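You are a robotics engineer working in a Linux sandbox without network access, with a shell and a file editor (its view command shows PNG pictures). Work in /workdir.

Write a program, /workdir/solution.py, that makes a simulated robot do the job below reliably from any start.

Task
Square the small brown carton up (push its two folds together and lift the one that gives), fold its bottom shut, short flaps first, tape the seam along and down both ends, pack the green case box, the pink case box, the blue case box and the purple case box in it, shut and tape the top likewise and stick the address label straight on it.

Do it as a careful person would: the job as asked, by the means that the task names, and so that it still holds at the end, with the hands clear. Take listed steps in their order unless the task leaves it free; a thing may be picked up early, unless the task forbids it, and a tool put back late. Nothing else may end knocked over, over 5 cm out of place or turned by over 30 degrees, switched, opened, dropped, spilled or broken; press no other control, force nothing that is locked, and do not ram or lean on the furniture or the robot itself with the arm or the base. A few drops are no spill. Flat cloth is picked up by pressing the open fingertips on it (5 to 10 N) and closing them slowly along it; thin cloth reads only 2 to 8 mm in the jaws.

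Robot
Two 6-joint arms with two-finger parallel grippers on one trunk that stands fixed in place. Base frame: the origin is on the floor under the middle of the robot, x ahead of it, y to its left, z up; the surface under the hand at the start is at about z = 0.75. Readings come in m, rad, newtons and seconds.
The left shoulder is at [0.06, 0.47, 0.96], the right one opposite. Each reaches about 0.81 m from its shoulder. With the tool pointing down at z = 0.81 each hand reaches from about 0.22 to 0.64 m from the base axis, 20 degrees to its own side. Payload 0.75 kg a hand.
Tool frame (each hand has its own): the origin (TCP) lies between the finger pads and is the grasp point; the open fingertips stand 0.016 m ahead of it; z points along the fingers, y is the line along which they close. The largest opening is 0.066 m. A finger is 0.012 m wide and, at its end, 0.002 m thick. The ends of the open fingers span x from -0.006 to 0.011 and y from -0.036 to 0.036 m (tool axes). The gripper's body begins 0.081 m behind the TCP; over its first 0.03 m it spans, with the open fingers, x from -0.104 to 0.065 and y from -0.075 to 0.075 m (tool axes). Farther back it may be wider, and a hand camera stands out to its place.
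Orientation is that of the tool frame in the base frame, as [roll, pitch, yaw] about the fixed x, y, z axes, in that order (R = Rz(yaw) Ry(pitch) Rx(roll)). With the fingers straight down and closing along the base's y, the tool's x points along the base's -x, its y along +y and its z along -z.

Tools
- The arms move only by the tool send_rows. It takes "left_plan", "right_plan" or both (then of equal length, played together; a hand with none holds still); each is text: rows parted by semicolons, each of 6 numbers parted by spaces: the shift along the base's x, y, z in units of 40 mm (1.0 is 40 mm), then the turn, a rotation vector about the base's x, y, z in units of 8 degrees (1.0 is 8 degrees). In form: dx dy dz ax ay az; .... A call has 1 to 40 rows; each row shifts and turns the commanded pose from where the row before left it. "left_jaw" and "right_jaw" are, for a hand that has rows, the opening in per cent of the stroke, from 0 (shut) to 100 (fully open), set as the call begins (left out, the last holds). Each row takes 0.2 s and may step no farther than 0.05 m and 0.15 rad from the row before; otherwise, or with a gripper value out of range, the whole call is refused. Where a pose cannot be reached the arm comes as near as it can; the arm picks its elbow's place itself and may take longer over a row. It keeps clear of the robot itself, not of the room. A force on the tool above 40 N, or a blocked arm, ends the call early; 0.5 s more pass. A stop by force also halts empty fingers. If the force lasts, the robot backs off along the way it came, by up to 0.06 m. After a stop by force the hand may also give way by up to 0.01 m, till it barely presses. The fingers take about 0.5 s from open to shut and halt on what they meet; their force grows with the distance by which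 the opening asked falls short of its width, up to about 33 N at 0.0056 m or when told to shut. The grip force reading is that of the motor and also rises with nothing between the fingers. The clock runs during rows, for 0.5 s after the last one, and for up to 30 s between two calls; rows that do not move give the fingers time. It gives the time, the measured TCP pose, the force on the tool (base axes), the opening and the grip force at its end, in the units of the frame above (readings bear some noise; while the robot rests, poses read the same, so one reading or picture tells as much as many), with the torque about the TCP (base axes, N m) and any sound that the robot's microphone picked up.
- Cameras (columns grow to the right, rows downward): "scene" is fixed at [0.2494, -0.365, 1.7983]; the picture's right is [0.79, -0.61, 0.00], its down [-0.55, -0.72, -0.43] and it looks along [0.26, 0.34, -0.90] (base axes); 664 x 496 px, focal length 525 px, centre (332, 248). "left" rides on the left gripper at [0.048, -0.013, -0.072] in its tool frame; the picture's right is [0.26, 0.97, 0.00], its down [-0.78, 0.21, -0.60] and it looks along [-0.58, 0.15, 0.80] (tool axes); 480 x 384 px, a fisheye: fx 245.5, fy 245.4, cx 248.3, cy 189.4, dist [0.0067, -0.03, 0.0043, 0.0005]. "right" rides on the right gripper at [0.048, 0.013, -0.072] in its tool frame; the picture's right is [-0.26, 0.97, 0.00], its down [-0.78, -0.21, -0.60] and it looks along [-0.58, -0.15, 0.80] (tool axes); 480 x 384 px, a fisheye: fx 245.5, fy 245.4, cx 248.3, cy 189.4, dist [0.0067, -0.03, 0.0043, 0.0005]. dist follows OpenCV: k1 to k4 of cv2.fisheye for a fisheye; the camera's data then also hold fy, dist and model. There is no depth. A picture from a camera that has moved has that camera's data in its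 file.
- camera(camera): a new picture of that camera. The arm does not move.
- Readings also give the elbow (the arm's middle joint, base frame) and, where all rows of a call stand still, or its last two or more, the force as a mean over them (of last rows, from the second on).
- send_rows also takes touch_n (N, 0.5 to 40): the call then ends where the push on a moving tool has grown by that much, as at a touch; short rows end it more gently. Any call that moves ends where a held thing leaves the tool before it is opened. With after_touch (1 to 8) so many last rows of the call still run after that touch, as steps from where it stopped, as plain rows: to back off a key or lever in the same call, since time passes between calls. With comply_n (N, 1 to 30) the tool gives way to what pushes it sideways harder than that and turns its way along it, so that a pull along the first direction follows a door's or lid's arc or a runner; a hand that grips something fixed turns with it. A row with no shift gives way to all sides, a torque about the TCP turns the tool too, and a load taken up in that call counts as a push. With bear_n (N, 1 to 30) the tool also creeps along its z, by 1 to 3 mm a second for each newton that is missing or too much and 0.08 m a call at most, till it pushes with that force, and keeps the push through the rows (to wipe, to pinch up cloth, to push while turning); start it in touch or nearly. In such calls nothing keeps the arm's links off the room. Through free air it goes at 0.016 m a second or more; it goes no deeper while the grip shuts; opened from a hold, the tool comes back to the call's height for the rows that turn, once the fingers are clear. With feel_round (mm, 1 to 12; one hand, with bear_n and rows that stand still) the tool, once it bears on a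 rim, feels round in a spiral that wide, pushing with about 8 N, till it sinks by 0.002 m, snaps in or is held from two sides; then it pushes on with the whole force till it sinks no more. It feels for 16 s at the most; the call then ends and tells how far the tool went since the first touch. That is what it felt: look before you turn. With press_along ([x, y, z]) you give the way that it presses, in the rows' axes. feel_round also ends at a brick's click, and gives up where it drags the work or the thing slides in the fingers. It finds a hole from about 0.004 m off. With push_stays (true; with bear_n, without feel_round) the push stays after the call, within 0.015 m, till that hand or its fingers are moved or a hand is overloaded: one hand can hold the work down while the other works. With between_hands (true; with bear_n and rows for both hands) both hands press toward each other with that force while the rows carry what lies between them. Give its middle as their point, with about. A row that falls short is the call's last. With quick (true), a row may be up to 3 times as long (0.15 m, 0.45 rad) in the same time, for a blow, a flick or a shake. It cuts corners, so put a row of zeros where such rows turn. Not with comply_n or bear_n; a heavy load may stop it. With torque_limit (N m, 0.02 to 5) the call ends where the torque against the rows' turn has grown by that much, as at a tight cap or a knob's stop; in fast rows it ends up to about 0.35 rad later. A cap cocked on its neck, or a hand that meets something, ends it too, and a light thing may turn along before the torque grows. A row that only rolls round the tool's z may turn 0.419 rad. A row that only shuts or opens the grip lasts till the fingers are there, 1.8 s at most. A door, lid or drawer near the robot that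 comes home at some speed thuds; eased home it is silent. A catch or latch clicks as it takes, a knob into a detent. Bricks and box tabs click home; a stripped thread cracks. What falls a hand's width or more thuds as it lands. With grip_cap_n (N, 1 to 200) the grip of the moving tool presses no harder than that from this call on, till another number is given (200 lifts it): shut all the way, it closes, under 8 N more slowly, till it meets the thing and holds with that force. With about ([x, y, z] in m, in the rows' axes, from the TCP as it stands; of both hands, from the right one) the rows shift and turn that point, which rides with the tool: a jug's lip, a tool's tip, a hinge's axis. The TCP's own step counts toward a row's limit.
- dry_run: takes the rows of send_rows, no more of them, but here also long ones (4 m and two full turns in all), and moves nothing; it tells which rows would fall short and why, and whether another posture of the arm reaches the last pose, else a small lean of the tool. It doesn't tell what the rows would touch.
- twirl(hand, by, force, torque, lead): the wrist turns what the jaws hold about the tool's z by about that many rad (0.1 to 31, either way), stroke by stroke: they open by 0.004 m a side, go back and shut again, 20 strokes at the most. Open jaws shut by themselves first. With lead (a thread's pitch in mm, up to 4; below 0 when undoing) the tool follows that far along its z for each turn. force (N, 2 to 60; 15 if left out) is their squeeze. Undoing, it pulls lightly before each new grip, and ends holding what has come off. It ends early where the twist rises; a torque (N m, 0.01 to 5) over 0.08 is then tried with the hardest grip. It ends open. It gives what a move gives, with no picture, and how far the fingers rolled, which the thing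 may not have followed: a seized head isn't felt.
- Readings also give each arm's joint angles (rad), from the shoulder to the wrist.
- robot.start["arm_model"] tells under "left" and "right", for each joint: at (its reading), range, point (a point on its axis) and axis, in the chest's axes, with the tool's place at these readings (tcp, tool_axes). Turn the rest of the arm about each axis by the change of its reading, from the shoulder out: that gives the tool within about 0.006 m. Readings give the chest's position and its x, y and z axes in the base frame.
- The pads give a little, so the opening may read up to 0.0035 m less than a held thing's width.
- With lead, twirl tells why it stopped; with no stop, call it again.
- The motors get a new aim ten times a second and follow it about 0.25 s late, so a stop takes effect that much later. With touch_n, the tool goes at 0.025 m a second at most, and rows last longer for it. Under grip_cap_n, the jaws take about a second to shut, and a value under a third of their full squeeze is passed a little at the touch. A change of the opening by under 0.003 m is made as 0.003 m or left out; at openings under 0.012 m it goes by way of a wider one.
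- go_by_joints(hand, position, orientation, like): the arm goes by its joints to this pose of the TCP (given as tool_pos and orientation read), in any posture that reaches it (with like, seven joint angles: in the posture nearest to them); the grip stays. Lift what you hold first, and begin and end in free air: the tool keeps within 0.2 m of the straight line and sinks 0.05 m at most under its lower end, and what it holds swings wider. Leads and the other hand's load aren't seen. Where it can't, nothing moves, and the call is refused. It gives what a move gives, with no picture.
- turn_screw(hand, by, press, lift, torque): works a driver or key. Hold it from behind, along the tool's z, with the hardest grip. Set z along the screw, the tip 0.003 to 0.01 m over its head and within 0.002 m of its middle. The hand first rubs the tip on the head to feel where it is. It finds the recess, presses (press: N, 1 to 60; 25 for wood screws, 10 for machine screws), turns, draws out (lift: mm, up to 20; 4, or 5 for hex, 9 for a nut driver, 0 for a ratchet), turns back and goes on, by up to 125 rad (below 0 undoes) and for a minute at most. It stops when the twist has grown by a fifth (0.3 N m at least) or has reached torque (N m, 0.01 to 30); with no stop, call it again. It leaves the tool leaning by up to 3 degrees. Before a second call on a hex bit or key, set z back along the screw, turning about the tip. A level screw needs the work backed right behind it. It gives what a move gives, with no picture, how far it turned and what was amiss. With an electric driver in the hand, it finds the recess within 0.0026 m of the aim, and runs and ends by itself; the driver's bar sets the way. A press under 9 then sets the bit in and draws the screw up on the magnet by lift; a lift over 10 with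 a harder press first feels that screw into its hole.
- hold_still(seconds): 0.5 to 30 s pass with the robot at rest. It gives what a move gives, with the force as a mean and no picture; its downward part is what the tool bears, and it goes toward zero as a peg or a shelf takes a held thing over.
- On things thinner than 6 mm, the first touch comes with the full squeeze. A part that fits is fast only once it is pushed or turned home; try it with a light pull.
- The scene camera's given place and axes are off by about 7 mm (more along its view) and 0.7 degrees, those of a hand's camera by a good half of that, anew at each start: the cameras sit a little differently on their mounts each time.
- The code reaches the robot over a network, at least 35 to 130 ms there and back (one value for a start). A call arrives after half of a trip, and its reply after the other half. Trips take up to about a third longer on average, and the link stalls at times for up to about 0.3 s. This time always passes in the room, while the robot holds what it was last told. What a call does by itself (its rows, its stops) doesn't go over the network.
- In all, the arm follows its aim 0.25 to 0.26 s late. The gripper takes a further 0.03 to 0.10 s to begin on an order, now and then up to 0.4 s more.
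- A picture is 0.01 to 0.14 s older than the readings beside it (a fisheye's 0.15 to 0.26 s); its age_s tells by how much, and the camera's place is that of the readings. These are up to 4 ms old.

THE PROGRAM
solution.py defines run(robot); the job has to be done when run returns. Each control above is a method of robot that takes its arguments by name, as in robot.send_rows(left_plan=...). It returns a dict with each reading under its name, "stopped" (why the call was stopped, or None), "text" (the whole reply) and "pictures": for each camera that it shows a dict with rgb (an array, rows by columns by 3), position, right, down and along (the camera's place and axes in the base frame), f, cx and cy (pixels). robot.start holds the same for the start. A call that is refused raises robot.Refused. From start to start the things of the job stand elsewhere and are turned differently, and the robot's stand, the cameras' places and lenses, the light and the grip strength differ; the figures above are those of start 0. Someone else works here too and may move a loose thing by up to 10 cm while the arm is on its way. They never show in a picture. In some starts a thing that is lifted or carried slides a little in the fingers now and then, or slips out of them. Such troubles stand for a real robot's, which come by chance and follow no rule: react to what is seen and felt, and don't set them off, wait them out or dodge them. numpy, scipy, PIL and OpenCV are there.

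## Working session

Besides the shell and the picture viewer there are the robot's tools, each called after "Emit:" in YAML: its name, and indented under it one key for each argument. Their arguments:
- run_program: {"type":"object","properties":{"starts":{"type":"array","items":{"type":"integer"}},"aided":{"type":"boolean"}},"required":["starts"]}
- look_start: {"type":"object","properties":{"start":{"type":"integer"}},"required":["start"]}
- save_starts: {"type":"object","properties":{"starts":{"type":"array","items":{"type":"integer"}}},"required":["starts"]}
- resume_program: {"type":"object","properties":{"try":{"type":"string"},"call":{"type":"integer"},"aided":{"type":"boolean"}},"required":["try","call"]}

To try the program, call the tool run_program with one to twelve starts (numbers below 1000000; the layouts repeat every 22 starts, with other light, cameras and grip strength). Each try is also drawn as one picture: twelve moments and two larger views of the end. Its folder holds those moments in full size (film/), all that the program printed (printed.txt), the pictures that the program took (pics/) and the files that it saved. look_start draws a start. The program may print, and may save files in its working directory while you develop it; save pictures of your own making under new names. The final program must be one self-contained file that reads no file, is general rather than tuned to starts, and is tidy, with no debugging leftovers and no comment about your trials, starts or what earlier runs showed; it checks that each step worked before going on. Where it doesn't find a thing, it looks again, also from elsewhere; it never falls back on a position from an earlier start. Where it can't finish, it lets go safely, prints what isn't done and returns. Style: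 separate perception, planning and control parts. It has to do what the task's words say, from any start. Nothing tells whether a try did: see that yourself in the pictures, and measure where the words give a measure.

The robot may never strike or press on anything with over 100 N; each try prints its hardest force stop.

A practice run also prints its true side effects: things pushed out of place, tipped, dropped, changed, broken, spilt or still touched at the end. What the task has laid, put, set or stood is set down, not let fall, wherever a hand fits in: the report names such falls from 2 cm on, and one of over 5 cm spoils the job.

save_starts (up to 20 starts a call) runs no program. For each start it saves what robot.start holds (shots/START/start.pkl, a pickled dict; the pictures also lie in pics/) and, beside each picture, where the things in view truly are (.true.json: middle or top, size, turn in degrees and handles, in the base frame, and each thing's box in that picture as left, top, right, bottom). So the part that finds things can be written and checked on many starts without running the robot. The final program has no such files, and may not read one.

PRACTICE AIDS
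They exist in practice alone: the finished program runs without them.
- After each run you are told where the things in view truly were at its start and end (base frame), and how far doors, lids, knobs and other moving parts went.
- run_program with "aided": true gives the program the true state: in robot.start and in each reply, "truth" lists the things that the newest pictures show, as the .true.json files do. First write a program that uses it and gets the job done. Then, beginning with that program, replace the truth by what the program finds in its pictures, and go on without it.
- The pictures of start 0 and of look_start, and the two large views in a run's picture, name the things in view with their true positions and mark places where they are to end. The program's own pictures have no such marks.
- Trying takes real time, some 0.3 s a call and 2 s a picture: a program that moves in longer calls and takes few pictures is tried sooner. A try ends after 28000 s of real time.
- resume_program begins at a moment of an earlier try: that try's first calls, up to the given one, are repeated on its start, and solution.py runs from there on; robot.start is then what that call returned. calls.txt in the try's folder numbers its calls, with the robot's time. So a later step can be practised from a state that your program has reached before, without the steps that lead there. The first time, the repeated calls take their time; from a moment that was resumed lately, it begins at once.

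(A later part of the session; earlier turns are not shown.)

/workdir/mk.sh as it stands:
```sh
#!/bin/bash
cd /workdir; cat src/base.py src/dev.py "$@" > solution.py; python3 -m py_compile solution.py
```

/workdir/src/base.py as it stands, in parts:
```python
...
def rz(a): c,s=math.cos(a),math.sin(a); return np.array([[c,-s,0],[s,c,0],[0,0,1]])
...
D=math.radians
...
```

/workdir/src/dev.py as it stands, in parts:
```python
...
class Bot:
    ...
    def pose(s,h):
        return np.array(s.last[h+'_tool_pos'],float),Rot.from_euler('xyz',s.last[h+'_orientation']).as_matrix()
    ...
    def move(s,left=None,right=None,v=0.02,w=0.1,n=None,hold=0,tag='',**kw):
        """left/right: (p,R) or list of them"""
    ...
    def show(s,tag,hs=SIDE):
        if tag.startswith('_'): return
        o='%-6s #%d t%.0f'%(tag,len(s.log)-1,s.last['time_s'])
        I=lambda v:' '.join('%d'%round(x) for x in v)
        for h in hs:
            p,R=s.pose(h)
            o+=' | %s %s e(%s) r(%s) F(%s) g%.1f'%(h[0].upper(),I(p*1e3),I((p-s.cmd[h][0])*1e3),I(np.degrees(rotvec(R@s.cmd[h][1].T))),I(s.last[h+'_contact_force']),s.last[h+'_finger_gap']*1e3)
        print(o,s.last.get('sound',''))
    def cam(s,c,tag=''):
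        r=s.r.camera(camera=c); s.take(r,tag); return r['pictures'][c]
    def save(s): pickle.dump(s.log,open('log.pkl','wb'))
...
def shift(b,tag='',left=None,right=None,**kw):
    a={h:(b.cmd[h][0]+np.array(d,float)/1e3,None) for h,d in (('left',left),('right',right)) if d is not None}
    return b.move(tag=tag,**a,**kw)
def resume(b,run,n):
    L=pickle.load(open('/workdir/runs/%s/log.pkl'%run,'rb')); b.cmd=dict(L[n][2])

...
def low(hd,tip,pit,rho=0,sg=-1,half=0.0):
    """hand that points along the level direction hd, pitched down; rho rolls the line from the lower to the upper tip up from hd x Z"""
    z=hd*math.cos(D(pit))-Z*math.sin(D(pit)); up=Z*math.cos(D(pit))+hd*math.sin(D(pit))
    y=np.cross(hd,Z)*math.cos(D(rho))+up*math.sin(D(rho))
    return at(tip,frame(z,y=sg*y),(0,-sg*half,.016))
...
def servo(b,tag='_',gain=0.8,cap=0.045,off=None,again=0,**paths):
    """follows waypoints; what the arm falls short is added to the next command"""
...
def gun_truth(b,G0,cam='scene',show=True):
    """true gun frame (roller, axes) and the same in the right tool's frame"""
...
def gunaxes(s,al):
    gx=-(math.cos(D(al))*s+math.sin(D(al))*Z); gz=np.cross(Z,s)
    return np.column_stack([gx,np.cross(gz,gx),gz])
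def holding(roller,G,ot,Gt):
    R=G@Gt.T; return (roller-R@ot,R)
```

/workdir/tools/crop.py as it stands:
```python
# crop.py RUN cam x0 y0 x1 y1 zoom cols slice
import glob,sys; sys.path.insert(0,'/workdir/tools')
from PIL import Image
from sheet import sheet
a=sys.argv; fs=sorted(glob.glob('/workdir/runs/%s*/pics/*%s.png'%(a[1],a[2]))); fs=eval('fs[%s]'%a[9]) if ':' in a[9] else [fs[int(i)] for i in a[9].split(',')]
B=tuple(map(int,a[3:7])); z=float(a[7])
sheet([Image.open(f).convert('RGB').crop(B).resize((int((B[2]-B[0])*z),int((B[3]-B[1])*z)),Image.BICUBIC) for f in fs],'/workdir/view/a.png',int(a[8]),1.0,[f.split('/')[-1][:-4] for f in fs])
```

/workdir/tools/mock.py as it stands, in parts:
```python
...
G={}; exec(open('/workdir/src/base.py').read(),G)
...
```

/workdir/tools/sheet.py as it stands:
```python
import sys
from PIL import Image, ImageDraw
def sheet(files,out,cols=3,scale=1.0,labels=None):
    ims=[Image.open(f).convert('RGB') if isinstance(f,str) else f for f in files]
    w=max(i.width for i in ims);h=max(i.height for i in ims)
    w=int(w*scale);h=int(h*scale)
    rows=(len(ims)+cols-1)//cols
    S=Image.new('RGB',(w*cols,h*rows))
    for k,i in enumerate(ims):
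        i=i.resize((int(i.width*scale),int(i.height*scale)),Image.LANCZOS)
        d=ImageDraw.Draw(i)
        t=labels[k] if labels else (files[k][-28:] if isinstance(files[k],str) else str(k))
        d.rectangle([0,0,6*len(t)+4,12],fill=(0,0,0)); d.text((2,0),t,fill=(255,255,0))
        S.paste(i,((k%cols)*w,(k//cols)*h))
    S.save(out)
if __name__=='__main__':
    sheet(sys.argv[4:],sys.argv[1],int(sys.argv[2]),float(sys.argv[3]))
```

View /workdir/view/a.png

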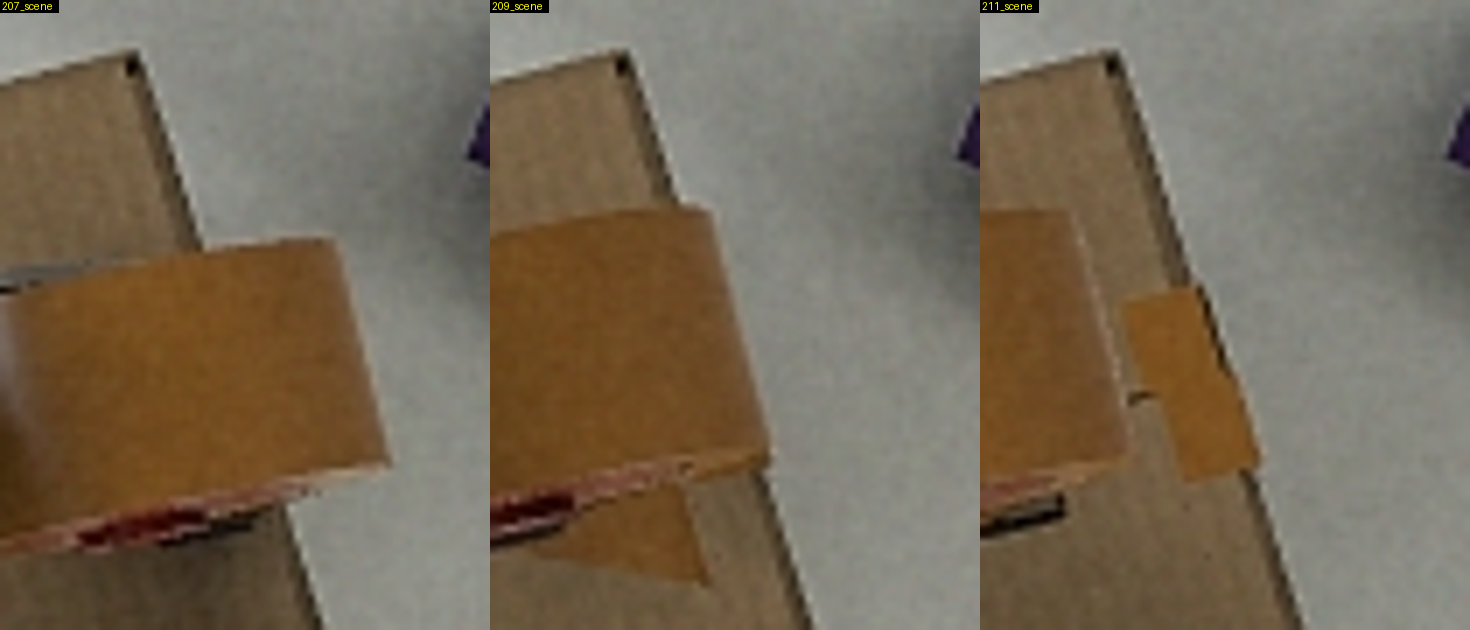

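```bash
cd /workdir && sed -i "s/s.last.get('sound','')/s.last.get('heard','')/" src/dev.py && python3 - <<'EOF'
import pickle,glob
for f in sorted(glob.glob('runs/*/log.pkl')):
    L=pickle.load(open(f,'rb')); h=[(i,r['heard']) for i,(t,r,c) in enumerate(L) if r.get('heard')]
    if h: print(f[5:8],h)
EOF
grep '#' runs/046_start1/printed.txt | cut -c1-20 | tr '\n' ' '
```

```text
036 [(36, 'thud')]
041 [(11, 'thud')]
046 [(11, 'rip'), (15, 'rip'), (17, 'rip'), (23, 'rip'), (31, 'snap')]
pre    #3 t208 | R e near   #6 t210 | R e go     #9 t211 | R e go     #11 t212 | R  go     #13 t213 | R  go     #15 t214 | R  go     #17 t216 | R  go     #19 t217 | R  go     #21 t218 | R  go     #23 t220 | R  go     #25 t221 | R  go     #27 t222 | R  lift   #29 t224 | R  lift   #31 t226 | R  
```

```bash
cd /workdir
cat > exp/e30.py <<'EOF'
def run(robot):
    b=Bot(robot); resume(b,'044_start1',-1)
    c=np.array([0.433,-0.111,0.886]); s=rz(D(48))@Y; n=np.cross(Z,s)
    P=lambda a,nn,z: c+s*a/1e3+n*nn/1e3+Z*(0.053+z/1e3)
    _,_,ot,Gt=gun_truth(b,gunaxes(s,65),show=False)
    def gp(a,z,al,d=0): G=gunaxes(s,al); return holding(P(a,0,z)-G[:,1]*d/1e3,G,ot,Gt)
    off={}
    def go(a,z,al,d,**k):
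        n0=len(b.log); servo(b,'_',off=off,right=gp(a,z,al,d),**k); h=[l[1].get('heard') for l in b.log[n0:] if l[1].get('heard')]; gap=b.last['right_finger_gap']; e=b.pose('right')[0]-gp(a,z,al,d)[0]
        g=gun_truth(b,gunaxes(s,al),show=False); T=b.truth; fl=[T['small brown carton %s bottom flap'%k]['now'] for k in ('front','back')]
        print('#%d'%n0,(a,z,al,d),'->',g and np.round([(g[0]-P(0,0,0))@e*1e3 for e in (s,n,Z)]).astype(int),g and 'al %.0f nod %.0f'%(math.degrees(math.asin(-g[1][2,0])),math.degrees(math.asin(g[3][1,0]))),'gap %.1f'%(gap*1e3),'e',np.round([e@u*1e3 for u in (s,n,Z)]).astype(int),h,fl,T['small brown carton inside']['top'][:2])
        return g
    g=go(-175,-48,78,0,again=1)
    if g: o,G,ot,Gt=g
    go(-150,-48,78,0,again=1)
    for x in ((-135,-48,82,15),(-135,-44,83,25),(-135,-40,84,35),(-135,-36,84,45),(-135,-15,78,45),(-133,3,72,45),(-122,11,66,45),(-100,12,64,45),(-78,12,62,45)):
        go(*x,gain=0,v=0.01)
    shift(b,'_',[0,0,70],n=6); shift(b,'_',[-10,30,20],n=3,left_jaw=0); go(-78,12,62,45,gain=0)
    L=lambda z: low(rz(D(-50))@-s,P(20,-64,z+5),32,180,1,0)
    b.move(tag='_',left=[(b.cmd['left'][0]+[0.08,0.08,0],None),L(40)]); servo(b,'L',again=1,left=L(12))
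    r=b.move(tag='press',left=(None,None),n=12,bear_n=12,press_along=[0,0,-1],push_stays=True); print(r['text'][:200])
    for x in ((-40,12,56,45),(0,12,52,45),(40,12,48,45),(80,12,44,45),(115,12,40,45),(130,6,36,40)):
        go(*x,gain=0,v=0.01)
    for x in ((128,-20,30,25),(120,-45,28,25),(120,-65,28,25)):
        go(*x,gain=0,v=0.01)
    for al in (40,50,60,70):
        go(128,-60,al,0,gain=0,v=0.01)
    go(175,-60,65,0,gain=0,v=0.01); go(200,20,60,0,gain=0,v=0.01)
    b.cam('left')
    b.save()
EOF
./mk.sh exp/e30.py; python3 tools/mock.py 044 -1 2>&1| grep -A1 '!!\|rror' | cut -c1-100
```

```text
   !! jump left [ 51  14  95 -27   7  25] [ 49  15  93  24   8 -28]
L      #32 t22 | L err(1 -1 10) off(-6 3 -45) F(0 0 0) g56
```

```bash
cd /workdir; ls; cat src/base.py
```

```text
__pycache__
exp
mk.sh
pics
runs
shots
solution.py
src
start0
tools
view
import math
import numpy as np
import cv2
from scipy.spatial.transform import Rotation as Rot

def unit(v):
    v=np.asarray(v,float); return v/np.linalg.norm(v)
def rot(axis,a): return Rot.from_rotvec(unit(axis)*a).as_matrix()
def rx(a): c,s=math.cos(a),math.sin(a); return np.array([[1,0,0],[0,c,-s],[0,s,c]])
def ry(a): c,s=math.cos(a),math.sin(a); return np.array([[c,0,s],[0,1,0],[-s,0,c]])
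def rz(a): c,s=math.cos(a),math.sin(a); return np.array([[c,-s,0],[s,c,0],[0,0,1]])
def rotvec(R): return Rot.from_matrix(R).as_rotvec()
def frame(z,y=None,x=None):
    z=unit(z)
    if y is not None:
        y=np.asarray(y,float); y=unit(y-z*(y@z)); x=np.cross(y,z)
    else:
        x=np.asarray(x,float); x=unit(x-z*(x@z)); y=np.cross(z,x)
    return np.column_stack([x,y,z])
D=math.radians
SIDE={'left':1,'right':-1}
LINK_TO_TOOL=np.array([[0,0,1],[0,1,0],[-1,0,0.]])
QMIN=np.array([-3.054,-1.815,0.035,-3.054,-1.832,-3.054]);QMAX=np.array([3.054,1.2217,3.106,3.054,2.199,3.054])
def shoulder(h): return np.array([0.06,0.47*SIDE[h],0.96])
def fk(h,q,full=False):
    s=-SIDE[h]
    R1=rz(s*q[0]); R2=R1@ry(q[1]); e=shoulder(h)+R2@[0.06,0,0.3]
    R3=R2@ry(q[2]-math.pi/2); w=e+R3[:,0]*0.3
    R4=R3@rx(s*q[3]); R5=R4@ry(q[4]); R6=R5@rx(s*q[5]); p=w+R6[:,0]*0.2
    if full:
        return p,R6@LINK_TO_TOOL,[shoulder(h),shoulder(h),e,w,w,w],[s*R1[:,2],R1[:,1],R1[:,1],s*R3[:,0],R4[:,1],s*R5[:,0]]
    return p,R6@LINK_TO_TOOL
def wrap(a): return (a+math.pi)%(2*math.pi)-math.pi
def ik(h,p,R):
    s=-SIDE[h]; w=np.asarray(p)-0.2*R[:,2]-shoulder(h)
    hd=math.atan2(w[1],w[0]); r=math.hypot(w[0],w[1]); d=math.hypot(r,w[2]); a=math.hypot(.06,.3); b=.3
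    if d>a+b-1e-6: return []
    el=math.atan2(w[2],r)+math.acos((a*a+d*d-b*b)/(2*a*d))
    q2=math.pi/2-el-math.atan2(.06,.3)
    q3=math.atan2(a*math.sin(el)-w[2],r-a*math.cos(el))+math.pi/2-q2
    M=(rz(hd)@ry(q2+q3-math.pi/2)).T@R@LINK_TO_TOOL.T
    out=[]
    for g in (1,-1):
        q5=g*math.acos(np.clip(M[0,0],-1,1)); q4=math.atan2(g*M[1,0],-g*M[2,0]); q6=math.atan2(g*M[0,1],g*M[0,2])
        q=np.array([s*hd,q2,q3,s*q4,q5,s*q6])
        if (q>=QMIN).all() and (q<=QMAX).all(): out.append(q)
    return out
```

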